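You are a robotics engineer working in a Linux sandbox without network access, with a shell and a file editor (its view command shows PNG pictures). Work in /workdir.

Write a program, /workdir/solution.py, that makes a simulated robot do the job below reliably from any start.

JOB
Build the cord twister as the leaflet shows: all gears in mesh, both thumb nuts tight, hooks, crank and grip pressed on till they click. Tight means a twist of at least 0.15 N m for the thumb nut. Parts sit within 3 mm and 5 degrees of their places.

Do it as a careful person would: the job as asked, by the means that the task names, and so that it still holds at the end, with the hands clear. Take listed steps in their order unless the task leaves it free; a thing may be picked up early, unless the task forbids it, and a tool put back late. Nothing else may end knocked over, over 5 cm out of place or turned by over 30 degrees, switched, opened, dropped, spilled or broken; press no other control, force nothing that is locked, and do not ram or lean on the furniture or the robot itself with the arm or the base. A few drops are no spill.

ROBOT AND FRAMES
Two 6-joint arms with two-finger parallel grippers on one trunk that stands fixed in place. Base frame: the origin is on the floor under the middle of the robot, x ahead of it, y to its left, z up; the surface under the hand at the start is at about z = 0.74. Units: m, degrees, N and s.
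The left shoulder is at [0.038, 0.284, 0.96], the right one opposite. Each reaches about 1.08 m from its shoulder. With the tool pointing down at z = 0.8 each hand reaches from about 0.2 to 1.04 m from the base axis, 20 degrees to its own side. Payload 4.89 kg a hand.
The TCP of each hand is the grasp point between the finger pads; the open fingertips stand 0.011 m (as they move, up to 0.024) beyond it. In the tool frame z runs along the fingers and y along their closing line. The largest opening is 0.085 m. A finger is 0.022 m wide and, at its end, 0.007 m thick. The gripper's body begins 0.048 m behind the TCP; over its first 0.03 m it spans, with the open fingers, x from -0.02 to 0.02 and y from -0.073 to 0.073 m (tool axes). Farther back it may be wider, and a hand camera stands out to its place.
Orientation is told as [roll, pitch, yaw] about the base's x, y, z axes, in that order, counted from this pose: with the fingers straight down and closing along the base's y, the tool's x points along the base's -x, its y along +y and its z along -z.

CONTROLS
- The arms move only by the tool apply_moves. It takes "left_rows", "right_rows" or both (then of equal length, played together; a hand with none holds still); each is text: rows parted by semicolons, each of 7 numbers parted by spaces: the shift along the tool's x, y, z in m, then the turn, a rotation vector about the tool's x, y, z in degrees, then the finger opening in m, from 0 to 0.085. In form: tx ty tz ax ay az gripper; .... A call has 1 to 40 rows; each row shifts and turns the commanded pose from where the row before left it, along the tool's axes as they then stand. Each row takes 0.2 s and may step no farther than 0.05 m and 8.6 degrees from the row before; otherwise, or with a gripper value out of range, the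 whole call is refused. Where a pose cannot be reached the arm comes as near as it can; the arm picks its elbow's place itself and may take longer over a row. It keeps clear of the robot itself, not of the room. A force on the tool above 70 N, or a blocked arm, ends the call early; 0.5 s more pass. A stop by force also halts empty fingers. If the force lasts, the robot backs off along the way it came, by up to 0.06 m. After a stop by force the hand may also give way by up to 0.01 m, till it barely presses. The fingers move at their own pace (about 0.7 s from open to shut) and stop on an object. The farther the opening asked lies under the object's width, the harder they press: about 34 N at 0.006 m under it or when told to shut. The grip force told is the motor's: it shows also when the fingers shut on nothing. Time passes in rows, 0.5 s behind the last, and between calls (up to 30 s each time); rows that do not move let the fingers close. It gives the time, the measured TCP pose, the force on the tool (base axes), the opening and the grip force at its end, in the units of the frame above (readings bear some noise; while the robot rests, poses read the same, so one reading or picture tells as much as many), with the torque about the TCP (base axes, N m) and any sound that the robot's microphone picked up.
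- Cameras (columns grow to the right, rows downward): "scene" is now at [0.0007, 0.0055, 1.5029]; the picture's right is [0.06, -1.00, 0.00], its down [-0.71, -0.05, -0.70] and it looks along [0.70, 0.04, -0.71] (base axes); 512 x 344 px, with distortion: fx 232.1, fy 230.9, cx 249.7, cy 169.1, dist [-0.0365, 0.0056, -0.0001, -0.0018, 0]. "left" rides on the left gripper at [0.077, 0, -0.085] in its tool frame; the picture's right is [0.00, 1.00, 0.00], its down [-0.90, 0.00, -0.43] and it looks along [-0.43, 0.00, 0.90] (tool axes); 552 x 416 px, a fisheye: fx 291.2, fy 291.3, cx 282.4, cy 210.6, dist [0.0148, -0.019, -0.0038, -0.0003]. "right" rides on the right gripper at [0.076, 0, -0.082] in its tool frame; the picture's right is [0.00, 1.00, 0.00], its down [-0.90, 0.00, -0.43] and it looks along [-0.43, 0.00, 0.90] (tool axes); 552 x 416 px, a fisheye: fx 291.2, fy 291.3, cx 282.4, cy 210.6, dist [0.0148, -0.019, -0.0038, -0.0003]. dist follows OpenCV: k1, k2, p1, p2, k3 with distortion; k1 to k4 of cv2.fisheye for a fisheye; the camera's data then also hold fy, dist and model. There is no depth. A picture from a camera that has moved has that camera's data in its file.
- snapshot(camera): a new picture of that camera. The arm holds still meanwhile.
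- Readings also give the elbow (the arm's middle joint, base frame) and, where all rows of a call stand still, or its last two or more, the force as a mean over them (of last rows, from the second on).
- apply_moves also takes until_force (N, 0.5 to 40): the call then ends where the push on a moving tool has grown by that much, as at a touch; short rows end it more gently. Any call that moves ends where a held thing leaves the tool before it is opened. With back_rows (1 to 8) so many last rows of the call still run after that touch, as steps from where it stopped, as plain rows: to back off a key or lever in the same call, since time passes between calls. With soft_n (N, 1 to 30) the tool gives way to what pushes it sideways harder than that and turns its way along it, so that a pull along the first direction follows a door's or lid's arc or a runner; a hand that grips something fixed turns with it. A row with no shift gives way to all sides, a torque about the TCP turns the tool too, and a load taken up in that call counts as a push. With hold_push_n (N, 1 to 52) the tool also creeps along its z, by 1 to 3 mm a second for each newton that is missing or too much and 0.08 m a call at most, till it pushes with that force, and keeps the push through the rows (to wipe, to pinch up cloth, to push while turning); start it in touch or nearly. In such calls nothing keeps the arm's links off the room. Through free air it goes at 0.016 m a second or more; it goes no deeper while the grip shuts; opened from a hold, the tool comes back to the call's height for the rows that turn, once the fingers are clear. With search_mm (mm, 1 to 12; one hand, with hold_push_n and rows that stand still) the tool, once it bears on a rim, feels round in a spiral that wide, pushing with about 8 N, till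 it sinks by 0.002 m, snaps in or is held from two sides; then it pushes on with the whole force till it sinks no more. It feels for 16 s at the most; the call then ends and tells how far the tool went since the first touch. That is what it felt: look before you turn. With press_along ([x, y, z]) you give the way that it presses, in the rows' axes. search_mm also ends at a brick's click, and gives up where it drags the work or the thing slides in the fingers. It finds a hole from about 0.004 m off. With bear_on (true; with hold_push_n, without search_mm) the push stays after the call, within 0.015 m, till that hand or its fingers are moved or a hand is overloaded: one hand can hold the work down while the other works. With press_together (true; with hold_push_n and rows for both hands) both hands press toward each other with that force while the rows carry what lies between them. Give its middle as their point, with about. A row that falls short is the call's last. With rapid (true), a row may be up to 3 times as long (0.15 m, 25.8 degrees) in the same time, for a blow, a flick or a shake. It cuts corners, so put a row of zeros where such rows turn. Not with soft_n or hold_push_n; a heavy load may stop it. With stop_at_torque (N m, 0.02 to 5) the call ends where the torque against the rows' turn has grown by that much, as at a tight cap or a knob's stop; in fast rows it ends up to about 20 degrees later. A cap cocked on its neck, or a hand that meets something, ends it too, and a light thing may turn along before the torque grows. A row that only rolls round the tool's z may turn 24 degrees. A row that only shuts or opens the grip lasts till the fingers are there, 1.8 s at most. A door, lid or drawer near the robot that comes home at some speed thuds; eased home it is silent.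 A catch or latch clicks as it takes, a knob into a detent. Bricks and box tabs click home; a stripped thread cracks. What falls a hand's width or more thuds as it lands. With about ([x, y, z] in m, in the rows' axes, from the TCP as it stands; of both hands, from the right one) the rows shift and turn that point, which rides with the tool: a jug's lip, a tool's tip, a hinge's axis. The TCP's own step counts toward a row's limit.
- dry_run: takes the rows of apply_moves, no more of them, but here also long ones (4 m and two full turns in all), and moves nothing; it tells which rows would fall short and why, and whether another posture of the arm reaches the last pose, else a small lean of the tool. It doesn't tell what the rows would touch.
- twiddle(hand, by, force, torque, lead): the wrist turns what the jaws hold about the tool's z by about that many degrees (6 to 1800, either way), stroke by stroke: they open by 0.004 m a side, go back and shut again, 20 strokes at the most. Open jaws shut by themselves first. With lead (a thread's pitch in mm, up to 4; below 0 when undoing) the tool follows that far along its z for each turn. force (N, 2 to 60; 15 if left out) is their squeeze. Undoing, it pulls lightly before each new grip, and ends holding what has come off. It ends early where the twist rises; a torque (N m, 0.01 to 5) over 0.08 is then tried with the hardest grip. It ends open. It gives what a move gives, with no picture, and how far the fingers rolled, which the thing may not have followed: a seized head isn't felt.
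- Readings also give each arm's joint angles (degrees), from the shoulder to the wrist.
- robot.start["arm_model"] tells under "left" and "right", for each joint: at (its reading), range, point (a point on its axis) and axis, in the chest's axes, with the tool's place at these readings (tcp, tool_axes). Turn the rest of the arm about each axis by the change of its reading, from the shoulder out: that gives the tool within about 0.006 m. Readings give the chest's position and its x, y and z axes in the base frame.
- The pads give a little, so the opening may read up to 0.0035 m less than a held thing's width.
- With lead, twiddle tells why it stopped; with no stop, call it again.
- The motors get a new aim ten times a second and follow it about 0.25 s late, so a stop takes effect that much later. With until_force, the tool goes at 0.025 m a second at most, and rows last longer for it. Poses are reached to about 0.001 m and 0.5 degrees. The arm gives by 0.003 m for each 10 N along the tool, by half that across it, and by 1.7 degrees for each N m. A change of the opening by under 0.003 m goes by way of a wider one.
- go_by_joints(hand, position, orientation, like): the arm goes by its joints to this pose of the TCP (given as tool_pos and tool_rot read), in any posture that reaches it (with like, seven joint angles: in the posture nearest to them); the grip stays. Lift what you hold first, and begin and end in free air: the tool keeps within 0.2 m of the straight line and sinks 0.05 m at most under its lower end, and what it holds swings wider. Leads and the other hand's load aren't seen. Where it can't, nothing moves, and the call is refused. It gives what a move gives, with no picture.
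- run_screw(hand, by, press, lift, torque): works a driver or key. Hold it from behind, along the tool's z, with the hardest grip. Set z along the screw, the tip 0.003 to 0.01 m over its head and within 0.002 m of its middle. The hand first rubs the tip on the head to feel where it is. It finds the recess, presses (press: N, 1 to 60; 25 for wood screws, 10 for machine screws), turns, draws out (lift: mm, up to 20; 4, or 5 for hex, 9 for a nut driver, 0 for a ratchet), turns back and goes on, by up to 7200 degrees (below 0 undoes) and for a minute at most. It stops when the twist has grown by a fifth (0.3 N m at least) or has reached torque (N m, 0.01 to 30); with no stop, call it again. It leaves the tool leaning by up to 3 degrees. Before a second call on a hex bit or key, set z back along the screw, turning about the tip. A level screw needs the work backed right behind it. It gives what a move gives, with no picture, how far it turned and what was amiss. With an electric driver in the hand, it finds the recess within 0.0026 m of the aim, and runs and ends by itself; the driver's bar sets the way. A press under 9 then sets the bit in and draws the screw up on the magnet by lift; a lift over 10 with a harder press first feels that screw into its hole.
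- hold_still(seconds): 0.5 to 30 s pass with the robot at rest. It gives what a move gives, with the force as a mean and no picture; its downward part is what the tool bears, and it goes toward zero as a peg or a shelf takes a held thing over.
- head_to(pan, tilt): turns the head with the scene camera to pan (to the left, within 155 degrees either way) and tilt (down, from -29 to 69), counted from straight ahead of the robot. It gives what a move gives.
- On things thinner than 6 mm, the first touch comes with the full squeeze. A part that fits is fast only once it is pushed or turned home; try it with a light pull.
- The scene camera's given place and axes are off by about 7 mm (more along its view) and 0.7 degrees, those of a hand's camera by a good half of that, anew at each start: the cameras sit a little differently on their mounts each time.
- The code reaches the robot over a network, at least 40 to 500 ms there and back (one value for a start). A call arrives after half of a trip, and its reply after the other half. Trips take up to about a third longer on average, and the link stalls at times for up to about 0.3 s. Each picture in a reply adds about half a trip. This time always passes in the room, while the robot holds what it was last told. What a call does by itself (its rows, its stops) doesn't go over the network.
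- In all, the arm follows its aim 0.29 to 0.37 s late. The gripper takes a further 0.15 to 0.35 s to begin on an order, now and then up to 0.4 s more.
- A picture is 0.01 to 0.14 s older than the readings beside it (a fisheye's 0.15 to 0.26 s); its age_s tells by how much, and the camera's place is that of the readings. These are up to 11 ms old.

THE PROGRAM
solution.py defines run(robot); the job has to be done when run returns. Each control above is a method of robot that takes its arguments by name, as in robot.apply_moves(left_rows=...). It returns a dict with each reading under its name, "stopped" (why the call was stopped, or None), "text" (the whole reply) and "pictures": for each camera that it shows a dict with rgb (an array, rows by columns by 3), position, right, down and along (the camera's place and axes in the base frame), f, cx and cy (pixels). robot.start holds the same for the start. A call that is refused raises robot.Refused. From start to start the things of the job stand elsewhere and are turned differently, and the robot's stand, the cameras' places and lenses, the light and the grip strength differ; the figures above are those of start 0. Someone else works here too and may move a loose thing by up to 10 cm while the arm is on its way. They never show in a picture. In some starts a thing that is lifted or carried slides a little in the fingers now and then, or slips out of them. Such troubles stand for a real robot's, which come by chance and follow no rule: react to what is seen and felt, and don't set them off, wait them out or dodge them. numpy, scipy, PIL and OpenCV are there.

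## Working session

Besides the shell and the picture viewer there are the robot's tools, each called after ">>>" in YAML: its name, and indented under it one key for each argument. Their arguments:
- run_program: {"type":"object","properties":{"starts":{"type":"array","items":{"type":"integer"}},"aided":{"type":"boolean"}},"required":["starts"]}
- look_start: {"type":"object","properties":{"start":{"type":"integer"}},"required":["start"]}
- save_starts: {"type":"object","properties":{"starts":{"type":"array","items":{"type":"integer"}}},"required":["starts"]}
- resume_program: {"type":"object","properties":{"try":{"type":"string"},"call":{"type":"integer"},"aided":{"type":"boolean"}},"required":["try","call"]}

Start 0 reads:
time_s: 0.0
left_tool_pos: [0.6496, 0.1876, 1.0104]
left_tool_rot: [0.0, 0.0, 0.0]
left_force: [-1.1, -0.8, 0.3]
left_wrist_torque: [0.02, -0.03, -0.02]
left_width: 0.085
left_grasp_force: 0.1
left_joint angles: [9.3, 19.6, 0.0, 86.4, 106.0, 90.0, 9.3]
left_elbow: [0.2008, 0.389, 1.3615]
right_tool_pos: [0.6846, -0.2515, 1.0163]
right_tool_rot: [0.0, 0.0, 0.0]
right_force: [0.2, -0.4, 0.1]
right_wrist_torque: [-0.01, 0.0, 0.01]
right_width: 0.085
right_grasp_force: 0.0
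right_joint angles: [3.1, 21.1, 0.0, 83.3, 104.5, 90.0, 3.1]
right_elbow: [0.2117, -0.4058, 1.3549]
chest position: [0.0, -0.0, 0.9599]
chest axes: [[1.0, 0.0, 0.0], [0.0, 1.0, 0.0], [0.0, 0.0, 1.0]]
head pan, tilt: [3.7, 45.3]
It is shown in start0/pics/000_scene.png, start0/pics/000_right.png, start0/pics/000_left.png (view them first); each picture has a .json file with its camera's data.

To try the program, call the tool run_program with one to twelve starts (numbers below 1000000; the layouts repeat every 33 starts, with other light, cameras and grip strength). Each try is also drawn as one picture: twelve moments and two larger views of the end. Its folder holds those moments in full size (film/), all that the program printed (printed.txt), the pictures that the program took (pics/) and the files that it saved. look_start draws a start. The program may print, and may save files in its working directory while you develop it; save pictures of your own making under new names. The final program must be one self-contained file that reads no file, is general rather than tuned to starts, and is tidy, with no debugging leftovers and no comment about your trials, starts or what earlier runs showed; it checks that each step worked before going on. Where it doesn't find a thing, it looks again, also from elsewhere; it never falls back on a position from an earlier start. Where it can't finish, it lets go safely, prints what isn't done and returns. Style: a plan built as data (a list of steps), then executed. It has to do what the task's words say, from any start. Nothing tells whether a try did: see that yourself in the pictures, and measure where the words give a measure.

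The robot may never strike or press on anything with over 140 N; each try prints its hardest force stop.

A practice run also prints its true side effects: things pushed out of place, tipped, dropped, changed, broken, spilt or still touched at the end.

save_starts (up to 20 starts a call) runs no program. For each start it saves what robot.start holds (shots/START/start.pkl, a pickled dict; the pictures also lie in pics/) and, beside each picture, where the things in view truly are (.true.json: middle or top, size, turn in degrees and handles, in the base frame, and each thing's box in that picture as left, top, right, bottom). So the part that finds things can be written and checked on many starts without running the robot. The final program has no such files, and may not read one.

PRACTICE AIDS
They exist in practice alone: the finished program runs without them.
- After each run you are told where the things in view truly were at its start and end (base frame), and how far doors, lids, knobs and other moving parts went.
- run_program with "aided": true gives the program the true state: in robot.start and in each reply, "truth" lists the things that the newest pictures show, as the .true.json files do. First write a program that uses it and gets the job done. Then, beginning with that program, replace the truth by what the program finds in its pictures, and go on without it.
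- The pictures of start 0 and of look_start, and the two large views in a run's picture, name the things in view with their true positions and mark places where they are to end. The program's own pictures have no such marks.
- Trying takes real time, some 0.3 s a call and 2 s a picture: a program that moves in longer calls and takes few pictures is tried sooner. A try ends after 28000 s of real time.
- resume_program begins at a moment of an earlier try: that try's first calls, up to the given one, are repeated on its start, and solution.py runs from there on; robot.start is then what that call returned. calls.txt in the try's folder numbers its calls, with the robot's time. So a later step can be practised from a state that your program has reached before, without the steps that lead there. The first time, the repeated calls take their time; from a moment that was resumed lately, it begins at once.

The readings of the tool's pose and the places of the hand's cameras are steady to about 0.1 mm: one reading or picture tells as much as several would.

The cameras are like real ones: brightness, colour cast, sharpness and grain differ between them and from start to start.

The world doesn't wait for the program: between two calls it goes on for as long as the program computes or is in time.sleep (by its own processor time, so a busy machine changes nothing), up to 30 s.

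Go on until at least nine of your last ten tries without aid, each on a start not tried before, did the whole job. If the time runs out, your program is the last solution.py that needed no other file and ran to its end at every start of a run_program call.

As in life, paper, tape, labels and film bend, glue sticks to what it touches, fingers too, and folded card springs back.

```bash
cd /workdir; ls -laR . | head -50; for f in start0/pics/*.json; do echo $f; cat $f; echo; done; nproc; free -g; python3 -c "import cv2, scipy, numpy; print(cv2.__version__, scipy.__version__, numpy.__version__)"; python3 --version; pip list 2>/dev/null
```

```text
.:
total 16
drwxr-xr-x  4 agent agent 4096 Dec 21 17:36 .
drwxr-xr-x 22 root  root  4096 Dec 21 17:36 ..
drwxr-xr-x  2 agent agent 4096 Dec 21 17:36 pics
drwxr-xr-x  3 agent agent 4096 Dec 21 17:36 start0

./pics:
total 8
drwxr-xr-x 2 agent agent 4096 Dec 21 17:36 .
drwxr-xr-x 4 agent agent 4096 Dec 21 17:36 ..

./start0:
total 12
drwxr-xr-x 3 agent agent 4096 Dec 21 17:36 .
drwxr-xr-x 4 agent agent 4096 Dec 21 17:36 ..
drwxr-xr-x 2 agent agent 4096 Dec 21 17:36 pics

./start0/pics:
total 832
drwxr-xr-x 2 agent agent   4096 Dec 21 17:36 .
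drwxr-xr-x 3 agent agent   4096 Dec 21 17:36 ..
-rw-r--r-- 1 agent agent    272 Jan  1  1970 000_left.json
-rw-r--r-- 1 agent agent 284486 Jan  1  1970 000_left.png
-rw-r--r-- 1 agent agent    272 Jan  1  1970 000_right.json
-rw-r--r-- 1 agent agent 282794 Jan  1  1970 000_right.png
-rw-r--r-- 1 agent agent    276 Jan  1  1970 000_scene.json
-rw-r--r-- 1 agent agent 255445 Jan  1  1970 000_scene.png
start0/pics/000_left.json
{"position": [0.5722, 0.1882, 1.0952], "right": [-0.0012, 1.0, 0.0005], "down": [0.9027, 0.0009, 0.4304], "along": [0.4304, 0.0009, -0.9027], "f": 291.2, "cx": 282.4, "cy": 210.6, "fy": 291.3, "dist": [0.0148, -0.019, -0.0038, -0.0003], "model": "fisheye", "age_s": 0.239}
start0/pics/000_right.json
{"position": [0.6093, -0.2512, 1.099], "right": [-0.0012, 1.0, 0.0006], "down": [0.9028, 0.0009, 0.4301], "along": [0.4301, 0.0012, -0.9028], "f": 291.2, "cx": 282.4, "cy": 210.6, "fy": 291.3, "dist": [0.0148, -0.019, -0.0038, -0.0003], "model": "fisheye", "age_s": 0.164}
start0/pics/000_scene.json
{"position": [0.0007, 0.0055, 1.5029], "right": [0.0639, -0.998, 0.0], "down": [-0.7089, -0.0454, -0.7038], "along": [0.7024, 0.045, -0.7104], "f": 232.1, "cx": 249.7, "cy": 169.1, "fy": 230.9, "dist": [-0.0365, 0.0056, -0.0001, -0.0018, 0], "model": "radial", "age_s": 0.091}
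2
               total        used        free      shared  buff/cache   available
Mem:               3           0           3           0           0           3
Swap:              0           0           0
4.12.0 1.16.1 2.3.5
Python 3.13.15
```

View /workdir/start0/pics/000_scene.png

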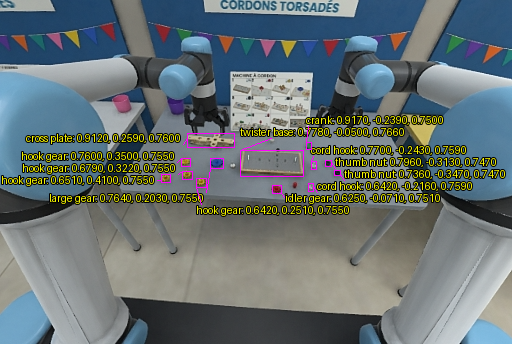

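View /workdir/start0/pics/000_left.png

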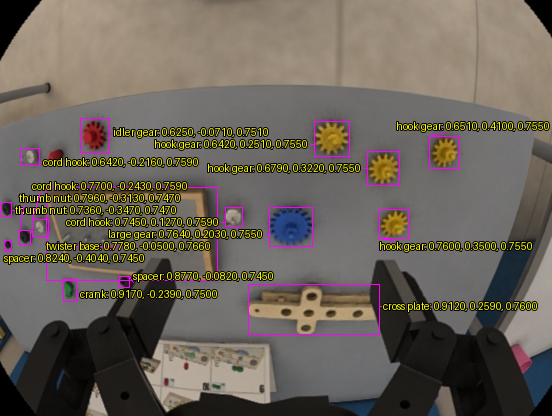

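View /workdir/start0/pics/000_right.png

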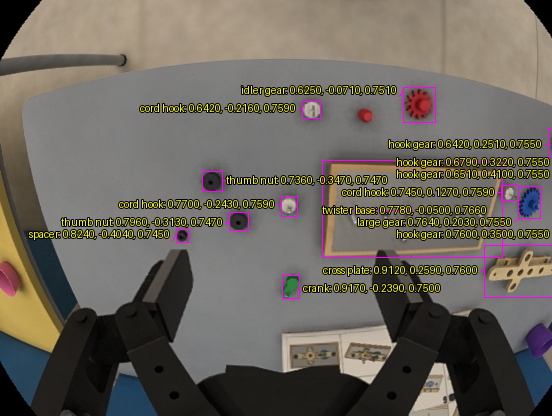

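>>> save_starts:
  starts: [0,1,2,3,4,5,6,7,8,9,10,11,12,13,14,15,16,17,18,19]

```text
shots/0: start.pkl, pics/000_scene.true.json, pics/000_right.true.json, pics/000_left.true.json
shots/1: start.pkl, pics/000_scene.true.json, pics/000_right.true.json, pics/000_left.true.json
shots/2: start.pkl, pics/000_scene.true.json, pics/000_right.true.json, pics/000_left.true.json
shots/3: start.pkl, pics/000_scene.true.json, pics/000_right.true.json, pics/000_left.true.json
shots/4: start.pkl, pics/000_scene.true.json, pics/000_right.true.json, pics/000_left.true.json
shots/5: start.pkl, pics/000_scene.true.json, pics/000_right.true.json, pics/000_left.true.json
shots/6: start.pkl, pics/000_scene.true.json, pics/000_right.true.json, pics/000_left.true.json
shots/7: start.pkl, pics/000_scene.true.json, pics/000_right.true.json, pics/000_left.true.json
shots/8: start.pkl, pics/000_scene.true.json, pics/000_right.true.json, pics/000_left.true.json
shots/9: start.pkl, pics/000_scene.true.json, pics/000_right.true.json, pics/000_left.true.json
shots/10: start.pkl, pics/000_scene.true.json, pics/000_right.true.json, pics/000_left.true.json
shots/11: start.pkl, pics/000_scene.true.json, pics/000_right.true.json, pics/000_left.true.json
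shots/12: start.pkl, pics/000_scene.true.json, pics/000_right.true.json, pics/000_left.true.json
shots/13: start.pkl, pics/000_scene.true.json, pics/000_right.true.json, pics/000_left.true.json
shots/14: start.pkl, pics/000_scene.true.json, pics/000_right.true.json, pics/000_left.true.json
shots/15: start.pkl, pics/000_scene.true.json, pics/000_right.true.json, pics/000_left.true.json
shots/16: start.pkl, pics/000_scene.true.json, pics/000_right.true.json, pics/000_left.true.json
shots/17: start.pkl, pics/000_scene.true.json, pics/000_right.true.json, pics/000_left.true.json
shots/18: start.pkl, pics/000_scene.true.json, pics/000_right.true.json, pics/000_left.true.json
shots/19: start.pkl, pics/000_scene.true.json, pics/000_right.true.json, pics/000_left.true.json
```

>>> look_start:
  start: 1

```text
time_s: 0.0
left_tool_pos: [0.5991, 0.1874, 0.9931]
left_tool_rot: [0.0, 0.0, 0.0]
left_force: [-0.6, 0.1, -0.1]
left_wrist_torque: [0.01, 0.0, -0.02]
left_width: 0.0851
left_grasp_force: 0.0
left_joint angles: [10.2, 14.2, 0.0, 96.2, 110.4, 90.0, 10.2]
left_elbow: [0.161, 0.3934, 1.3703]
right_tool_pos: [0.553, -0.3781, 1.0605]
right_tool_rot: [-0.2, -0.1, 0.0]
right_force: [-0.5, -0.3, -0.3]
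right_wrist_torque: [-0.04, -0.01, 0.02]
right_width: 0.0853
right_grasp_force: 0.0
right_joint angles: [-10.8, -1.0, 0.0, 103.1, 102.2, 90.1, -10.8]
right_elbow: [0.0561, -0.4133, 1.3868]
chest position: [-0.0002, 0.0, 0.9601]
chest axes: [[1.0, 0.0, 0.0], [0.0, 1.0, 0.0], [0.0, 0.0, 1.0]]
head pan, tilt: [-5.4, 43.0]
pictures: runs/002_start1/pics/000_scene.png, runs/002_start1/pics/000_right.png, runs/002_start1/pics/000_left.png
```

```bash
cd /workdir; ls -R shots/0 runs; cat shots/0/pics/000_scene.true.json; echo; cat shots/0/pics/000_left.true.json; echo; cat shots/0/pics/000_right.true.json; python3 -c "
import pickle
d=pickle.load(open('shots/0/start.pkl','rb'))
for k,v in d.items():
    if k=='pictures':
        for c,p in v.items(): print(c,{a:(b if a!='rgb' else b.shape) for a,b in p.items()})
    else: print(k,repr(v))
"
```

```text
runs:
002_start1

runs/002_start1:
pics

runs/002_start1/pics:
000_left.json
000_left.png
000_right.json
000_right.png
000_scene.json
000_scene.png

shots/0:
pics
start.pkl

shots/0/pics:
000_left.json
000_left.png
000_left.true.json
000_right.json
000_right.png
000_right.true.json
000_scene.json
000_scene.png
000_scene.true.json
{"time_s": 0.0, "things": [{"name": "twister base", "centre": [0.778, -0.05, 0.766], "size": [0.28, 0.14, 0.053], "yaw": -90.0, "tilt": 0, "foot_top_z": [0.74, 0.793], "box": [240, 150, 303, 176]}, {"name": "idler gear", "centre": [0.625, -0.071, 0.751], "size": [0.041, 0.041, 0.023], "yaw": -89.0, "tilt": 0, "foot_top_z": [0.74, 0.763], "box": [272, 185, 281, 193]}, {"name": "large gear", "centre": [0.764, 0.203, 0.755], "size": [0.059, 0.058, 0.03], "yaw": -148.0, "tilt": 0, "foot_top_z": [0.74, 0.77], "box": [210, 158, 223, 168]}, {"name": "hook gear", "centre": [0.679, 0.322, 0.755], "size": [0.041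, 0.041, 0.03], "yaw": -61.0, "tilt": 0, "foot_top_z": [0.74, 0.77], "box": [182, 171, 192, 179]}, {"name": "hook gear", "centre": [0.651, 0.41, 0.755], "size": [0.041, 0.041, 0.03], "yaw": 126.0, "tilt": 0, "foot_top_z": [0.74, 0.77], "box": [161, 174, 170, 182]}, {"name": "hook gear", "centre": [0.642, 0.251, 0.755], "size": [0.041, 0.041, 0.03], "yaw": 79.0, "tilt": 0, "foot_top_z": [0.74, 0.77], "box": [196, 178, 206, 187]}, {"name": "hook gear", "centre": [0.76, 0.35, 0.755], "size": [0.041, 0.041, 0.03], "yaw": -83.0, "tilt": 0, "foot_top_z": [0.74, 0.77], "box": [181, 158, 190, 166]}, {"name": "spacer", "centre": [0.877, -0.082, 0.745], "size": [0.016, 0.016, 0.01], "yaw": -123.0, "tilt": 0, "foot_top_z": [0.74, 0.749]}, {"name": "spacer", "centre": [0.824, -0.404, 0.745], "size": [0.016, 0.016, 0.01], "yaw": 31.0, "tilt": 0, "foot_top_z": [0.74, 0.749]}, {"name": "cross plate", "centre": [0.912, 0.259, 0.76], "size": [0.242, 0.104, 0.008], "yaw": -94.0, "tilt": 0, "foot_top_z": [0.756, 0.764], "box": [187, 133, 234, 147]}, {"name": "thumb nut", "centre": [0.736, -0.347, 0.747], "size": [0.026, 0.026, 0.014], "yaw": 175.0, "tilt": 0, "foot_top_z": [0.74, 0.754], "box": [334, 170, 340, 175]}, {"name": "thumb nut", "centre": [0.796, -0.313, 0.747], "size": [0.026, 0.026, 0.014], "yaw": -22.0, "tilt": 0, "foot_top_z": [0.74, 0.754], "box": [325, 160, 331, 166]}, {"name": "cord hook", "centre": [0.745, 0.127, 0.759], "size": [0.021, 0.021, 0.037], "yaw": 96.0, "tilt": 0, "foot_top_z": [0.74, 0.777]}, {"name": "cord hook", "centre": [0.642, -0.216, 0.759], "size": [0.021, 0.021, 0.037], "yaw": -179.0, "tilt": 0, "foot_top_z": [0.74, 0.777], "box": [308, 183, 313, 191]}, {"name": "cord hook", "centre": [0.77, -0.243, 0.759], "size": [0.021, 0.021, 0.037], "yaw": 151.0,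 "tilt": 0, "foot_top_z": [0.74, 0.777], "box": [311, 161, 316, 169]}, {"name": "crank", "centre": [0.917, -0.239, 0.75], "size": [0.042, 0.021, 0.02], "yaw": -26.0, "tilt": 0, "foot_top_z": [0.74, 0.759], "box": [306, 142, 311, 149]}]}
{"time_s": 0.0, "things": [{"name": "twister base", "centre": [0.778, -0.05, 0.766], "size": [0.28, 0.14, 0.053], "yaw": -90.0, "tilt": 0, "foot_top_z": [0.74, 0.793], "box": [46, 187, 217, 280]}, {"name": "idler gear", "centre": [0.625, -0.071, 0.751], "size": [0.041, 0.041, 0.023], "yaw": -89.0, "tilt": 0, "foot_top_z": [0.74, 0.763], "box": [80, 118, 109, 152]}, {"name": "large gear", "centre": [0.764, 0.203, 0.755], "size": [0.059, 0.058, 0.03], "yaw": -148.0, "tilt": 0, "foot_top_z": [0.74, 0.77], "box": [269, 207, 312, 246]}, {"name": "hook gear", "centre": [0.679, 0.322, 0.755], "size": [0.041, 0.041, 0.03], "yaw": -61.0, "tilt": 0, "foot_top_z": [0.74, 0.77], "box": [367, 151, 399, 185]}, {"name": "hook gear", "centre": [0.651, 0.41, 0.755], "size": [0.041, 0.041, 0.03], "yaw": 126.0, "tilt": 0, "foot_top_z": [0.74, 0.77], "box": [429, 136, 459, 168]}, {"name": "hook gear", "centre": [0.642, 0.251, 0.755], "size": [0.041, 0.041, 0.03], "yaw": 79.0, "tilt": 0, "foot_top_z": [0.74, 0.77], "box": [314, 121, 349, 156]}, {"name": "hook gear", "centre": [0.76, 0.35, 0.755], "size": [0.041, 0.041, 0.03], "yaw": -83.0, "tilt": 0, "foot_top_z": [0.74, 0.77], "box": [379, 209, 408, 238]}, {"name": "spacer", "centre": [0.877, -0.082, 0.745], "size": [0.016, 0.016, 0.01], "yaw": -123.0, "tilt": 0, "foot_top_z": [0.74, 0.749], "box": [119, 276, 129, 287]}, {"name": "spacer", "centre": [0.824, -0.404, 0.745], "size": [0.016, 0.016, 0.01], "yaw": 31.0, "tilt": 0, "foot_top_z": [0.74, 0.749], "box": [4, 240, 11, 250]}, {"name": "cross plate", "centre":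 [0.912, 0.259, 0.76], "size": [0.242, 0.104, 0.008], "yaw": -94.0, "tilt": 0, "foot_top_z": [0.756, 0.764], "box": [248, 284, 379, 334]}, {"name": "thumb nut", "centre": [0.736, -0.347, 0.747], "size": [0.026, 0.026, 0.014], "yaw": 175.0, "tilt": 0, "foot_top_z": [0.74, 0.754], "box": [1, 202, 11, 216]}, {"name": "thumb nut", "centre": [0.796, -0.313, 0.747], "size": [0.026, 0.026, 0.014], "yaw": -22.0, "tilt": 0, "foot_top_z": [0.74, 0.754], "box": [19, 230, 30, 244]}, {"name": "cord hook", "centre": [0.745, 0.127, 0.759], "size": [0.021, 0.021, 0.037], "yaw": 96.0, "tilt": 0, "foot_top_z": [0.74, 0.777], "box": [225, 207, 242, 226]}, {"name": "cord hook", "centre": [0.642, -0.216, 0.759], "size": [0.021, 0.021, 0.037], "yaw": -179.0, "tilt": 0, "foot_top_z": [0.74, 0.777], "box": [20, 148, 39, 165]}, {"name": "cord hook", "centre": [0.77, -0.243, 0.759], "size": [0.021, 0.021, 0.037], "yaw": 151.0, "tilt": 0, "foot_top_z": [0.74, 0.777], "box": [32, 219, 48, 236]}, {"name": "crank", "centre": [0.917, -0.239, 0.75], "size": [0.042, 0.021, 0.02], "yaw": -26.0, "tilt": 0, "foot_top_z": [0.74, 0.759], "box": [63, 279, 76, 301]}]}
{"time_s": 0.0, "things": [{"name": "twister base", "centre": [0.778, -0.05, 0.766], "size": [0.28, 0.14, 0.053], "yaw": -90.0, "tilt": 0, "foot_top_z": [0.74, 0.793], "box": [322, 160, 502, 257]}, {"name": "idler gear", "centre": [0.625, -0.071, 0.751], "size": [0.041, 0.041, 0.023], "yaw": -89.0, "tilt": 0, "foot_top_z": [0.74, 0.763], "box": [403, 87, 435, 122]}, {"name": "large gear", "centre": [0.764, 0.203, 0.755], "size": [0.059, 0.058, 0.03], "yaw": -148.0, "tilt": 0, "foot_top_z": [0.74, 0.77], "box": [518, 186, 540, 218]}, {"name": "hook gear", "centre": [0.679, 0.322, 0.755], "size": [0.041, 0.041, 0.03], "yaw": -61.0, "tilt": 0, "foot_top_z":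 [0.74, 0.77], "box": [563, 152, 580, 177]}, {"name": "hook gear", "centre": [0.651, 0.41, 0.755], "size": [0.041, 0.041, 0.03], "yaw": 126.0, "tilt": 0, "foot_top_z": [0.74, 0.77], "box": [583, 145, 598, 168]}, {"name": "hook gear", "centre": [0.642, 0.251, 0.755], "size": [0.041, 0.041, 0.03], "yaw": 79.0, "tilt": 0, "foot_top_z": [0.74, 0.77], "box": [548, 128, 569, 156]}, {"name": "hook gear", "centre": [0.76, 0.35, 0.755], "size": [0.041, 0.041, 0.03], "yaw": -83.0, "tilt": 0, "foot_top_z": [0.74, 0.77], "box": [561, 191, 575, 211]}, {"name": "spacer", "centre": [0.877, -0.082, 0.745], "size": [0.016, 0.016, 0.01], "yaw": -123.0, "tilt": 0, "foot_top_z": [0.74, 0.749]}, {"name": "spacer", "centre": [0.824, -0.404, 0.745], "size": [0.016, 0.016, 0.01], "yaw": 31.0, "tilt": 0, "foot_top_z": [0.74, 0.749], "box": [176, 229, 188, 242]}, {"name": "cross plate", "centre": [0.912, 0.259, 0.76], "size": [0.242, 0.104, 0.008], "yaw": -94.0, "tilt": 0, "foot_top_z": [0.756, 0.764], "box": [484, 245, 558, 297]}, {"name": "thumb nut", "centre": [0.736, -0.347, 0.747], "size": [0.026, 0.026, 0.014], "yaw": 175.0, "tilt": 0, "foot_top_z": [0.74, 0.754], "box": [202, 171, 222, 191]}, {"name": "thumb nut", "centre": [0.796, -0.313, 0.747], "size": [0.026, 0.026, 0.014], "yaw": -22.0, "tilt": 0, "foot_top_z": [0.74, 0.754], "box": [229, 212, 248, 230]}, {"name": "cord hook", "centre": [0.745, 0.127, 0.759], "size": [0.021, 0.021, 0.037], "yaw": 96.0, "tilt": 0, "foot_top_z": [0.74, 0.777], "box": [501, 185, 518, 200]}, {"name": "cord hook", "centre": [0.642, -0.216, 0.759], "size": [0.021, 0.021, 0.037], "yaw": -179.0, "tilt": 0, "foot_top_z": [0.74, 0.777], "box": [302, 101, 320, 118]}, {"name": "cord hook", "centre": [0.77, -0.243, 0.759], "size": [0.021, 0.021, 0.037], "yaw": 151.0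, "tilt": 0, "foot_top_z": [0.74, 0.777], "box": [281, 196, 297, 216]}, {"name": "crank", "centre": [0.917, -0.239, 0.75], "size": [0.042, 0.021, 0.02], "yaw": -26.0, "tilt": 0, "foot_top_z": [0.74, 0.759], "box": [282, 275, 299, 298]}]}stopped None
text 'time_s: 0.0\nleft_tool_pos: [0.6496, 0.1876, 1.0104]\nleft_tool_rot: [0.0, 0.0, 0.0]\nleft_force: [-1.1, -0.8, 0.3]\nleft_wrist_torque: [0.02, -0.03, -0.02]\nleft_width: 0.085\nleft_grasp_force: 0.1\nleft_joint angles: [9.3, 19.6, 0.0, 86.4, 106.0, 90.0, 9.3]\nleft_elbow: [0.2008, 0.389, 1.3615]\nright_tool_pos: [0.6846, -0.2515, 1.0163]\nright_tool_rot: [0.0, 0.0, 0.0]\nright_force: [0.2, -0.4, 0.1]\nright_wrist_torque: [-0.01, 0.0, 0.01]\nright_width: 0.085\nright_grasp_force: 0.0\nright_joint angles: [3.1, 21.1, 0.0, 83.3, 104.5, 90.0, 3.1]\nright_elbow: [0.2117, -0.4058, 1.3549]\nchest position: [0.0, -0.0, 0.9599]\nchest axes: [[1.0, 0.0, 0.0], [0.0, 1.0, 0.0], [0.0, 0.0, 1.0]]\nhead pan, tilt: [3.7, 45.3]'
time_s 0.0
left_tool_pos [0.6496, 0.1876, 1.0104]
left_tool_rot [0.0, 0.0, 0.0]
left_force [-1.1, -0.8, 0.3]
left_wrist_torque [0.02, -0.03, -0.02]
left_width 0.085
left_grasp_force 0.1
left_joint angles [9.3, 19.6, 0.0, 86.4, 106.0, 90.0, 9.3]
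left_elbow [0.2008, 0.389, 1.3615]
right_tool_pos [0.6846, -0.2515, 1.0163]
right_tool_rot [0.0, 0.0, 0.0]
right_force [0.2, -0.4, 0.1]
right_wrist_torque [-0.01, 0.0, 0.01]
right_width 0.085
right_grasp_force 0.0
right_joint angles [3.1, 21.1, 0.0, 83.3, 104.5, 90.0, 3.1]
right_elbow [0.2117, -0.4058, 1.3549]
chest position [0.0, -0.0, 0.9599]
chest axes [[1.0, 0.0, 0.0], [0.0, 1.0, 0.0], [0.0, 0.0, 1.0]]
head pan, tilt [3.7, 45.3]
scene {'position': array([7.0000e-04, 5.5000e-03, 1.5029e+00]), 'right': array([ 0.0639, -0.998 ,  0.    ]), 'down': array([-0.7089, -0.0454, -0.7038]), 'along': array([ 0.7024,  0.045 , -0.7104]), 'f': 232.1, 'cx': 249.7, 'cy': 169.1, 'fy': 230.9, 'dist': array([-0.0365,  0.0056, -0.0001, -0.0018,  0.    ]), 'model': 'radial', 'age_s': 0.091, 'rgb': (344, 512, 3)}
right {'position': array([ 0.6093, -0.2512,  1.099 ]), 'right': array([-1.2e-03,  1.0e+00,  6.0e-04]), 'down': array([9.028e-01, 9.000e-04, 4.301e-01]), 'along': array([ 0.4301,  0.0012, -0.9028]), 'f': 291.2, 'cx': 282.4, 'cy': 210.6, 'fy': 291.3, 'dist': array([ 0.0148, -0.019 , -0.0038, -0.0003]), 'model': 'fisheye', 'age_s': 0.164, 'rgb': (416, 552, 3)}
left {'position': array([0.5722, 0.1882, 1.0952]), 'right': array([-1.2e-03,  1.0e+00,  5.0e-04]), 'down': array([9.027e-01, 9.000e-04, 4.304e-01]), 'along': array([ 4.304e-01,  9.000e-04, -9.027e-01]), 'f': 291.2, 'cx': 282.4, 'cy': 210.6, 'fy': 291.3, 'dist': array([ 0.0148, -0.019 , -0.0038, -0.0003]), 'model': 'fisheye', 'age_s': 0.239, 'rgb': (416, 552, 3)}
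arm_model {'left': {'at': [9.29, 19.61, 0.0, 86.35, 105.96, 90.0, 9.3], 'range': [[-170.0, 170.0], [-95.0, 112.0], [0.0, 0.0], [2.0, 164.0], [-66.0, 273.0], [-170.0, 170.0], [-175.0, 175.0]], 'point': [[0.06, 0.42, 0.0], [0.0377, 0.2838, 0.0], [0.0377, 0.2838, 0.0], [0.1997, 0.3901, 0.4003], [0.5716, 0.3292, 0.2925], [0.5511, 0.2039, 0.2925], [0.6498, 0.1877, 0.1925]], 'axis': [[0.0, 0.0, -1.0], [0.1615, 0.9869, 0.0], [0.0, 0.0, 0.0], [0.1615, 0.9869, 0.0], [-0.1615, -0.9869, 0.0], [0.9869, -0.1615, 0.0], [0.0, 0.0001, 1.0]], 'slides': [False, False, False, False, False, False, False], 'tcp': [0.6498, 0.1877, 0.0505], 'tool_axes': [[-1.0, 0.0, 0.0], [0.0, 1.0, -0.0001], [0.0, -0.0001, -1.0]]}, 'right': {'at': [3.13, 21.14, 0.0, 83.33, 104.46, 90.0, 3.13], 'range': [[-170.0, 170.0], [-95.0, 112.0], [0.0, 0.0], [2.0, 164.0], [-66.0, 273.0], [-170.0, 170.0], [-175.0, 175.0]], 'point': [[0.06, -0.42, 0.0], [0.0525, -0.2822, 0.0], [0.0525, -0.2822, 0.0], [0.2126, -0.4046, 0.3964], [0.5917, -0.3839, 0.2985], [0.5847, -0.2571, 0.2985], [0.6846, -0.2516, 0.1985]], 'axis': [[0.0, 0.0, 1.0], [-0.0546, 0.9985, 0.0], [0.0, 0.0, 0.0], [-0.0546, 0.9985, 0.0], [0.0546, -0.9985, 0.0], [-0.9985, -0.0546, 0.0], [0.0, -0.0001, -1.0]], 'slides': [False, False, False, False, False, False, False], 'tcp': [0.6846, -0.2516, 0.0564], 'tool_axes': [[-1.0, 0.0, 0.0], [0.0, 1.0, -0.0001], [0.0, -0.0001, -1.0]]}}
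```

View /workdir/runs/002_start1/pics/000_scene.png

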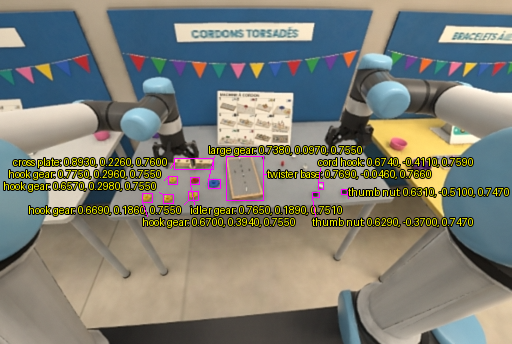

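```bash
cd /workdir; mkdir -p tmp; cat > tmp/mont.py <<'E'
import sys,cv2,numpy as np
def mont(files,out,cols=3,scale=1.0,crop=None):
    ims=[]
    for f in files:
        im=cv2.imread(f) if isinstance(f,str) else f
        if crop: im=im[crop[1]:crop[3],crop[0]:crop[2]]
        im=cv2.resize(im,None,fx=scale,fy=scale,interpolation=cv2.INTER_CUBIC)
        ims.append(im)
    h=max(i.shape[0] for i in ims); w=max(i.shape[1] for i in ims)
    rows=(len(ims)+cols-1)//cols
    M=np.zeros((rows*h,cols*w,3),np.uint8)
    for k,i in enumerate(ims):
        M[k//cols*h:k//cols*h+i.shape[0],k%cols*w:k%cols*w+i.shape[1]]=i
    cv2.imwrite(out,M)
if __name__=='__main__':
    mont(sys.argv[4:],sys.argv[1],int(sys.argv[2]),float(sys.argv[3]))
E
python3 -c "
import sys; sys.path.insert(0,'tmp')
from mont import mont
mont([f'shots/{i}/pics/000_scene.png' for i in range(12)],'tmp/m.png',3,2.0,(100,60,400,240))
"
python3 - <<'E'
import json
for s in range(20):
    th={}
    for c in ['scene','left','right']:
        for t in json.load(open(f'/workdir/shots/{s}/pics/000_{c}.true.json'))['things']:
            th[(t['name'],tuple(t['centre']))]=t
    print('---',s,len(th))
    print('; '.join(f"{t['name']} {t['centre'][0]:.2f},{t['centre'][1]:.2f},{t['centre'][2]:.3f} y{t['yaw']:.0f} t{t['tilt']}" for t in th.values()))
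    if s<4:
        print({t['name']:t['size'] for t in th.values()})
E
```

```text
--- 0 16
twister base 0.78,-0.05,0.766 y-90 t0; idler gear 0.62,-0.07,0.751 y-89 t0; large gear 0.76,0.20,0.755 y-148 t0; hook gear 0.68,0.32,0.755 y-61 t0; hook gear 0.65,0.41,0.755 y126 t0; hook gear 0.64,0.25,0.755 y79 t0; hook gear 0.76,0.35,0.755 y-83 t0; spacer 0.88,-0.08,0.745 y-123 t0; spacer 0.82,-0.40,0.745 y31 t0; cross plate 0.91,0.26,0.760 y-94 t0; thumb nut 0.74,-0.35,0.747 y175 t0; thumb nut 0.80,-0.31,0.747 y-22 t0; cord hook 0.74,0.13,0.759 y96 t0; cord hook 0.64,-0.22,0.759 y-179 t0; cord hook 0.77,-0.24,0.759 y151 t0; crank 0.92,-0.24,0.750 y-26 t0
{'twister base': [0.28, 0.14, 0.053], 'idler gear': [0.041, 0.041, 0.023], 'large gear': [0.059, 0.058, 0.03], 'hook gear': [0.041, 0.041, 0.03], 'spacer': [0.016, 0.016, 0.01], 'cross plate': [0.242, 0.104, 0.008], 'thumb nut': [0.026, 0.026, 0.014], 'cord hook': [0.021, 0.021, 0.037], 'crank': [0.042, 0.021, 0.02]}
--- 1 16
twister base 0.77,-0.05,0.766 y5 t0; idler gear 0.77,0.19,0.751 y47 t0; large gear 0.74,0.10,0.755 y-135 t0; hook gear 0.67,0.19,0.755 y-24 t0; hook gear 0.66,0.30,0.755 y-96 t0; hook gear 0.78,0.30,0.755 y-164 t0; hook gear 0.67,0.39,0.755 y-103 t0; spacer 0.91,-0.17,0.745 y46 t0; spacer 0.96,-0.24,0.745 y38 t0; cross plate 0.89,0.23,0.760 y-97 t0; thumb nut 0.63,-0.51,0.747 y98 t0; thumb nut 0.63,-0.37,0.747 y81 t0; cord hook 0.81,-0.37,0.759 y27 t0; cord hook 0.67,-0.41,0.759 y46 t0; cord hook 0.91,-0.33,0.759 y122 t0; cord hook 0.75,-0.46,0.759 y-174 t0
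{'twister base': [0.28, 0.14, 0.053], 'idler gear': [0.041, 0.041, 0.023], 'large gear': [0.059, 0.058, 0.03], 'hook gear': [0.041, 0.041, 0.03], 'spacer': [0.016, 0.016, 0.01], 'cross plate': [0.242, 0.104, 0.008], 'thumb nut': [0.026, 0.026, 0.014], 'cord hook': [0.021, 0.021, 0.037]}
--- 2 16
twister base 0.85,-0.09,0.766 y-154 t0; idler gear 0.69,0.09,0.751 y-104 t0; large gear 0.70,0.44,0.755 y33 t0; hook gear 0.65,-0.00,0.755 y-80 t0; hook gear 0.67,0.21,0.755 y-62 t0; hook gear 0.79,0.24,0.755 y73 t0; hook gear 0.75,0.16,0.755 y89 t0; spacer 0.75,-0.29,0.745 y76 t0; spacer 0.91,-0.30,0.745 y-25 t0; cross plate 0.91,0.19,0.760 y-82 t0; thumb nut 0.93,-0.44,0.747 y140 t0; thumb nut 0.69,-0.47,0.747 y163 t0; cord hook 0.86,-0.24,0.759 y-115 t0; cord hook 0.73,-0.37,0.759 y-101 t0; cord hook 0.67,-0.28,0.759 y111 t0; cord hook 0.97,-0.31,0.759 y34 t0
{'twister base': [0.28, 0.14, 0.053], 'idler gear': [0.041, 0.041, 0.023], 'large gear': [0.059, 0.058, 0.03], 'hook gear': [0.041, 0.041, 0.03], 'spacer': [0.016, 0.016, 0.01], 'cross plate': [0.242, 0.104, 0.008], 'thumb nut': [0.026, 0.026, 0.014], 'cord hook': [0.021, 0.021, 0.037]}
--- 3 16
twister base 0.83,-0.11,0.766 y-7 t0; idler gear 0.64,0.13,0.751 y-79 t0; large gear 0.63,-0.09,0.755 y-97 t0; hook gear 0.69,0.36,0.755 y-63 t0; hook gear 0.69,0.26,0.755 y82 t0; hook gear 0.73,0.03,0.755 y-24 t0; hook gear 0.76,0.18,0.755 y-167 t0; spacer 0.93,-0.45,0.745 y-77 t0; spacer 0.92,-0.40,0.745 y66 t0; cross plate 0.93,0.14,0.760 y-91 t0; thumb nut 0.63,-0.60,0.747 y27 t0; thumb nut 0.84,-0.40,0.747 y41 t0; cord hook 0.71,-0.36,0.759 y75 t0; cord hook 0.82,-0.53,0.759 y-93 t0; cord hook 0.92,-0.29,0.759 y-50 t0; cord hook 0.66,-0.35,0.759 y-160 t0
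{'twister base': [0.28, 0.14, 0.053], 'idler gear': [0.041, 0.041, 0.023], 'large gear': [0.059, 0.058, 0.03], 'hook gear': [0.041, 0.041, 0.03], 'spacer': [0.016, 0.016, 0.01], 'cross plate': [0.242, 0.104, 0.008], 'thumb nut': [0.026, 0.026, 0.014], 'cord hook': [0.021, 0.021, 0.037]}
--- 4 16
twister base 0.83,-0.18,0.766 y-7 t0; idler gear 0.72,0.14,0.751 y137 t0; large gear 0.91,0.05,0.755 y-4 t0; hook gear 0.59,0.22,0.755 y-36 t0; hook gear 0.69,0.29,0.755 y36 t0; hook gear 1.02,0.10,0.755 y-94 t0; hook gear 0.69,0.03,0.755 y103 t0; spacer 0.67,-0.47,0.745 y-130 t0; spacer 0.68,-0.03,0.745 y-117 t0; cross plate 0.85,0.22,0.760 y-95 t0; thumb nut 0.63,-0.16,0.747 y-78 t0; thumb nut 0.75,-0.35,0.747 y121 t0; cord hook 0.86,-0.36,0.759 y176 t0; cord hook 0.93,-0.34,0.759 y34 t0; cord hook 0.69,-0.32,0.759 y55 t0; cord hook 0.72,-0.47,0.759 y-4 t0
--- 5 16
twister base 0.83,-0.17,0.766 y162 t0; idler gear 0.59,0.27,0.751 y-159 t0; large gear 0.70,0.01,0.755 y-89 t0; hook gear 0.74,0.33,0.755 y-13 t0; hook gear 0.70,0.14,0.755 y-100 t0; hook gear 0.63,-0.09,0.755 y137 t0; hook gear 0.80,0.11,0.755 y-13 t0; spacer 0.61,-0.25,0.745 y147 t0; spacer 0.84,-0.33,0.745 y-128 t0; cross plate 0.93,0.15,0.760 y-89 t0; thumb nut 0.77,-0.33,0.747 y95 t0; thumb nut 0.85,-0.63,0.747 y5 t0; cord hook 0.81,-0.41,0.759 y-112 t0; cord hook 0.75,-0.62,0.759 y1 t0; cord hook 0.72,-0.45,0.759 y1 t0; cord hook 0.67,-0.58,0.759 y168 t0
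--- 6 16
twister base 0.88,-0.12,0.766 y-80 t0; idler gear 0.73,-0.14,0.751 y65 t0; large gear 0.84,0.27,0.755 y39 t0; hook gear 0.86,0.10,0.755 y-121 t0; hook gear 0.89,0.36,0.755 y-178 t0; hook gear 0.70,0.01,0.755 y43 t0; hook gear 0.71,0.10,0.755 y-107 t0; spacer 0.70,-0.20,0.745 y94 t0; spacer 0.67,-0.43,0.745 y7 t0; cross plate 0.99,0.20,0.760 y-89 t0; thumb nut 0.86,-0.43,0.747 y-97 t0; thumb nut 0.92,-0.31,0.747 y101 t0; cord hook 1.00,0.03,0.759 y28 t0; cord hook 0.95,-0.45,0.759 y147 t0; cord hook 0.79,-0.41,0.759 y-129 t0; cord hook 0.68,-0.24,0.759 y17 t0
--- 7 16
twister base 0.71,-0.04,0.766 y-101 t0; idler gear 0.61,0.16,0.751 y-93 t0; large gear 0.77,0.17,0.755 y-63 t0; hook gear 0.71,0.38,0.755 y28 t0; hook gear 0.64,0.31,0.755 y-63 t0; hook gear 0.74,0.29,0.755 y5 t0; hook gear 0.89,0.44,0.755 y96 t0; spacer 0.69,-0.22,0.745 y-168 t0; spacer 0.92,-0.18,0.745 y5 t0; cross plate 0.92,0.16,0.760 y-83 t0; thumb nut 0.84,-0.45,0.747 y-111 t0; thumb nut 0.94,-0.22,0.747 y-149 t0; cord hook 0.91,-0.30,0.759 y-154 t0; cord hook 0.89,-0.35,0.759 y-53 t0; cord hook 0.75,-0.46,0.759 y117 t0; cord hook 0.79,-0.28,0.759 y118 t0
--- 8 16
twister base 0.84,-0.06,0.766 y-96 t0; idler gear 0.61,-0.10,0.751 y142 t0; large gear 0.62,0.11,0.755 y168 t0; hook gear 0.71,0.14,0.755 y146 t0; hook gear 0.80,0.29,0.755 y151 t0; hook gear 0.66,0.26,0.755 y-36 t0; hook gear 0.70,0.40,0.755 y145 t0; spacer 0.75,-0.35,0.745 y44 t0; spacer 0.71,-0.12,0.745 y153 t0; cross plate 0.92,0.26,0.760 y-89 t0; thumb nut 0.71,-0.04,0.747 y-176 t0; thumb nut 0.73,-0.56,0.747 y126 t0; cord hook 0.68,-0.37,0.759 y-18 t0; cord hook 0.94,-0.36,0.759 y110 t0; cord hook 0.83,-0.40,0.759 y-5 t0; cord hook 1.00,-0.19,0.759 y-56 t0
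--- 9 16
twister base 0.83,-0.15,0.766 y-88 t0; idler gear 0.69,0.07,0.751 y-162 t0; large gear 0.70,-0.18,0.755 y-27 t0; hook gear 0.70,-0.05,0.755 y-147 t0; hook gear 0.76,0.10,0.755 y68 t0; hook gear 0.69,0.29,0.755 y116 t0; hook gear 0.83,0.26,0.755 y103 t0; spacer 0.78,-0.52,0.745 y-159 t0; spacer 0.84,-0.36,0.745 y-84 t0; cross plate 0.97,0.16,0.760 y-105 t0; thumb nut 0.71,-0.36,0.747 y116 t0; thumb nut 0.67,-0.26,0.747 y89 t0; cord hook 0.94,-0.48,0.759 y-3 t0; cord hook 0.95,-0.40,0.759 y127 t0; cord hook 1.03,-0.28,0.759 y-8 t0; cord hook 0.79,-0.34,0.759 y-31 t0
--- 10 16
twister base 0.83,-0.09,0.766 y-85 t0; idler gear 0.69,0.21,0.751 y41 t0; large gear 0.97,0.04,0.755 y-61 t0; hook gear 0.69,0.28,0.755 y-88 t0; hook gear 0.71,0.14,0.755 y32 t0; hook gear 0.82,0.13,0.755 y-75 t0; hook gear 0.80,0.31,0.755 y-84 t0; spacer 0.94,-0.25,0.745 y-133 t0; spacer 1.01,-0.11,0.745 y76 t0; cross plate 0.93,0.28,0.760 y-100 t0; thumb nut 0.70,-0.22,0.747 y154 t0; thumb nut 0.88,-0.45,0.747 y98 t0; cord hook 0.74,-0.28,0.759 y67 t0; cord hook 0.85,-0.28,0.759 y-94 t0; cord hook 0.65,-0.29,0.759 y105 t0; crank 0.73,-0.37,0.750 y-166 t0
--- 11 16
twister base 0.78,-0.19,0.766 y-81 t0; idler gear 0.59,-0.32,0.751 y-105 t0; large gear 0.92,-0.22,0.755 y165 t0; hook gear 0.80,0.06,0.755 y97 t0; hook gear 0.64,0.23,0.755 y-102 t0; hook gear 0.65,-0.09,0.755 y-12 t0; hook gear 0.70,0.26,0.755 y15 t0; spacer 0.73,-0.43,0.745 y25 t0; spacer 0.64,-0.17,0.745 y-85 t0; cross plate 0.95,0.10,0.760 y-93 t0; thumb nut 0.88,-0.49,0.747 y137 t0; thumb nut 0.82,-0.39,0.747 y115 t0; cord hook 0.73,-0.67,0.759 y-146 t0; cord hook 0.92,-0.34,0.759 y-67 t0; cord hook 0.66,-0.40,0.759 y-134 t0; cord hook 0.77,-0.43,0.759 y-118 t0
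--- 12 16
twister base 0.89,0.06,0.766 y174 t0; idler gear 0.80,0.26,0.751 y17 t0; large gear 0.80,0.49,0.755 y126 t0; hook gear 0.73,0.19,0.755 y65 t0; hook gear 0.81,0.40,0.755 y157 t0; hook gear 0.66,0.19,0.755 y-160 t0; hook gear 0.71,0.32,0.755 y-169 t0; spacer 0.95,-0.35,0.745 y-83 t0; spacer 0.91,-0.09,0.745 y-62 t0; cross plate 0.96,0.32,0.760 y-83 t0; thumb nut 0.99,-0.15,0.747 y104 t0; thumb nut 0.75,-0.33,0.747 y-146 t0; cord hook 0.79,-0.26,0.759 y-144 t0; cord hook 0.86,-0.16,0.759 y-99 t0; cord hook 0.91,-0.17,0.759 y-59 t0; cord hook 0.89,-0.37,0.759 y131 t0
--- 13 16
twister base 0.78,0.00,0.766 y-90 t0; idler gear 0.65,0.12,0.751 y75 t0; large gear 0.65,0.20,0.755 y73 t0; hook gear 0.64,-0.06,0.755 y130 t0; hook gear 0.74,0.21,0.755 y110 t0; hook gear 0.73,0.33,0.755 y27 t0; hook gear 0.63,0.38,0.755 y108 t0; spacer 0.84,-0.23,0.745 y35 t0; spacer 0.79,-0.23,0.745 y65 t0; cross plate 0.88,0.30,0.760 y-96 t0; thumb nut 0.63,-0.23,0.747 y11 t0; thumb nut 0.79,-0.46,0.747 y7 t0; cord hook 0.91,-0.05,0.759 y-22 t0; cord hook 0.67,-0.35,0.759 y-101 t0; cord hook 0.85,-0.37,0.759 y-141 t0; cord hook 0.61,-0.40,0.759 y145 t0
--- 14 16
twister base 0.78,-0.07,0.766 y-93 t0; idler gear 0.68,0.15,0.751 y146 t0; large gear 0.73,0.26,0.755 y-107 t0; hook gear 0.65,-0.00,0.755 y10 t0; hook gear 0.66,0.37,0.755 y127 t0; hook gear 0.97,0.01,0.755 y-150 t0; hook gear 0.75,0.39,0.755 y28 t0; spacer 0.65,-0.08,0.745 y8 t0; spacer 0.93,-0.41,0.745 y115 t0; cross plate 0.88,0.25,0.760 y-84 t0; thumb nut 0.64,-0.33,0.747 y-144 t0; thumb nut 0.84,-0.35,0.747 y56 t0; cord hook 0.90,-0.28,0.759 y-116 t0; cord hook 0.77,-0.28,0.759 y88 t0; cord hook 0.97,-0.07,0.759 y-119 t0; cord hook 0.93,-0.20,0.759 y29 t0
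--- 15 16
twister base 0.81,-0.06,0.766 y-93 t0; idler gear 0.65,0.39,0.751 y85 t0; large gear 0.66,0.05,0.755 y-66 t0; hook gear 0.69,0.26,0.755 y-49 t0; hook gear 0.71,0.33,0.755 y-105 t0; hook gear 0.79,0.27,0.755 y88 t0; hook gear 0.75,0.14,0.755 y28 t0; spacer 0.94,-0.28,0.745 y-123 t0; cross plate 0.92,0.23,0.760 y-92 t0; thumb nut 0.81,-0.27,0.747 y-179 t0; thumb nut 0.65,-0.25,0.747 y124 t0; cord hook 0.75,-0.40,0.759 y-1 t0; cord hook 0.80,-0.40,0.759 y44 t0; cord hook 0.91,-0.31,0.759 y-94 t0; cord hook 0.77,-0.25,0.759 y-90 t0; crank 0.89,-0.51,0.750 y-145 t0
--- 16 16
twister base 0.81,-0.00,0.766 y163 t0; idler gear 0.63,0.16,0.751 y67 t0; large gear 0.76,0.18,0.755 y160 t0; hook gear 0.68,0.53,0.755 y47 t0; hook gear 0.65,0.41,0.755 y82 t0; hook gear 0.69,0.28,0.755 y-165 t0; hook gear 0.84,0.50,0.755 y34 t0; spacer 0.72,-0.14,0.745 y146 t0; spacer 0.81,-0.31,0.745 y-50 t0; cross plate 0.88,0.29,0.760 y-92 t0; thumb nut 0.62,-0.15,0.747 y15 t0; thumb nut 0.83,-0.18,0.747 y-17 t0; cord hook 0.89,-0.28,0.759 y114 t0; cord hook 0.80,-0.48,0.759 y-80 t0; cord hook 1.01,-0.14,0.759 y-33 t0; cord hook 0.76,-0.44,0.759 y88 t0
--- 17 16
twister base 0.82,-0.13,0.766 y-66 t0; idler gear 0.66,0.24,0.751 y-170 t0; large gear 0.76,0.26,0.755 y81 t0; hook gear 0.73,0.11,0.755 y114 t0; hook gear 0.68,0.35,0.755 y123 t0; hook gear 0.65,0.12,0.755 y-65 t0; hook gear 0.64,-0.00,0.755 y116 t0; spacer 0.98,-0.43,0.745 y-142 t0; spacer 0.61,-0.13,0.745 y150 t0; cross plate 0.88,0.23,0.760 y-91 t0; thumb nut 0.70,-0.40,0.747 y-107 t0; thumb nut 0.93,-0.56,0.747 y101 t0; cord hook 0.73,-0.47,0.759 y-179 t0; cord hook 0.73,-0.31,0.759 y88 t0; cord hook 0.77,-0.52,0.759 y88 t0; cord hook 0.78,-0.44,0.759 y-89 t0
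--- 18 16
twister base 0.83,0.08,0.766 y-90 t0; idler gear 0.72,0.48,0.751 y142 t0; large gear 0.81,0.40,0.755 y22 t0; hook gear 0.82,0.29,0.755 y2 t0; hook gear 0.69,0.37,0.755 y-57 t0; hook gear 0.70,0.15,0.755 y70 t0; hook gear 0.74,0.27,0.755 y69 t0; spacer 0.97,-0.05,0.745 y110 t0; spacer 0.65,0.22,0.745 y131 t0; cross plate 0.94,0.38,0.760 y-90 t0; thumb nut 0.72,-0.09,0.747 y77 t0; thumb nut 0.82,-0.15,0.747 y-39 t0; cord hook 0.67,-0.22,0.759 y48 t0; cord hook 0.69,0.09,0.759 y150 t0; cord hook 0.73,-0.14,0.759 y76 t0; cord hook 0.85,-0.25,0.759 y121 t0
--- 19 16
twister base 0.78,-0.05,0.766 y-90 t0; idler gear 0.94,-0.02,0.751 y-163 t0; large gear 0.67,0.30,0.755 y-25 t0; hook gear 0.70,0.42,0.755 y173 t0; hook gear 0.62,0.04,0.755 y-82 t0; hook gear 0.65,0.22,0.755 y-155 t0; hook gear 0.64,0.13,0.755 y-127 t0; spacer 0.62,-0.14,0.745 y154 t0; spacer 0.76,-0.23,0.745 y-149 t0; cross plate 0.83,0.24,0.760 y-64 t0; thumb nut 0.66,-0.46,0.747 y-106 t0; thumb nut 0.73,-0.35,0.747 y179 t0; cord hook 0.92,-0.24,0.759 y173 t0; cord hook 0.98,-0.33,0.759 y117 t0; cord hook 0.67,-0.14,0.759 y-62 t0; cord hook 0.84,-0.28,0.759 y-5 t0
```

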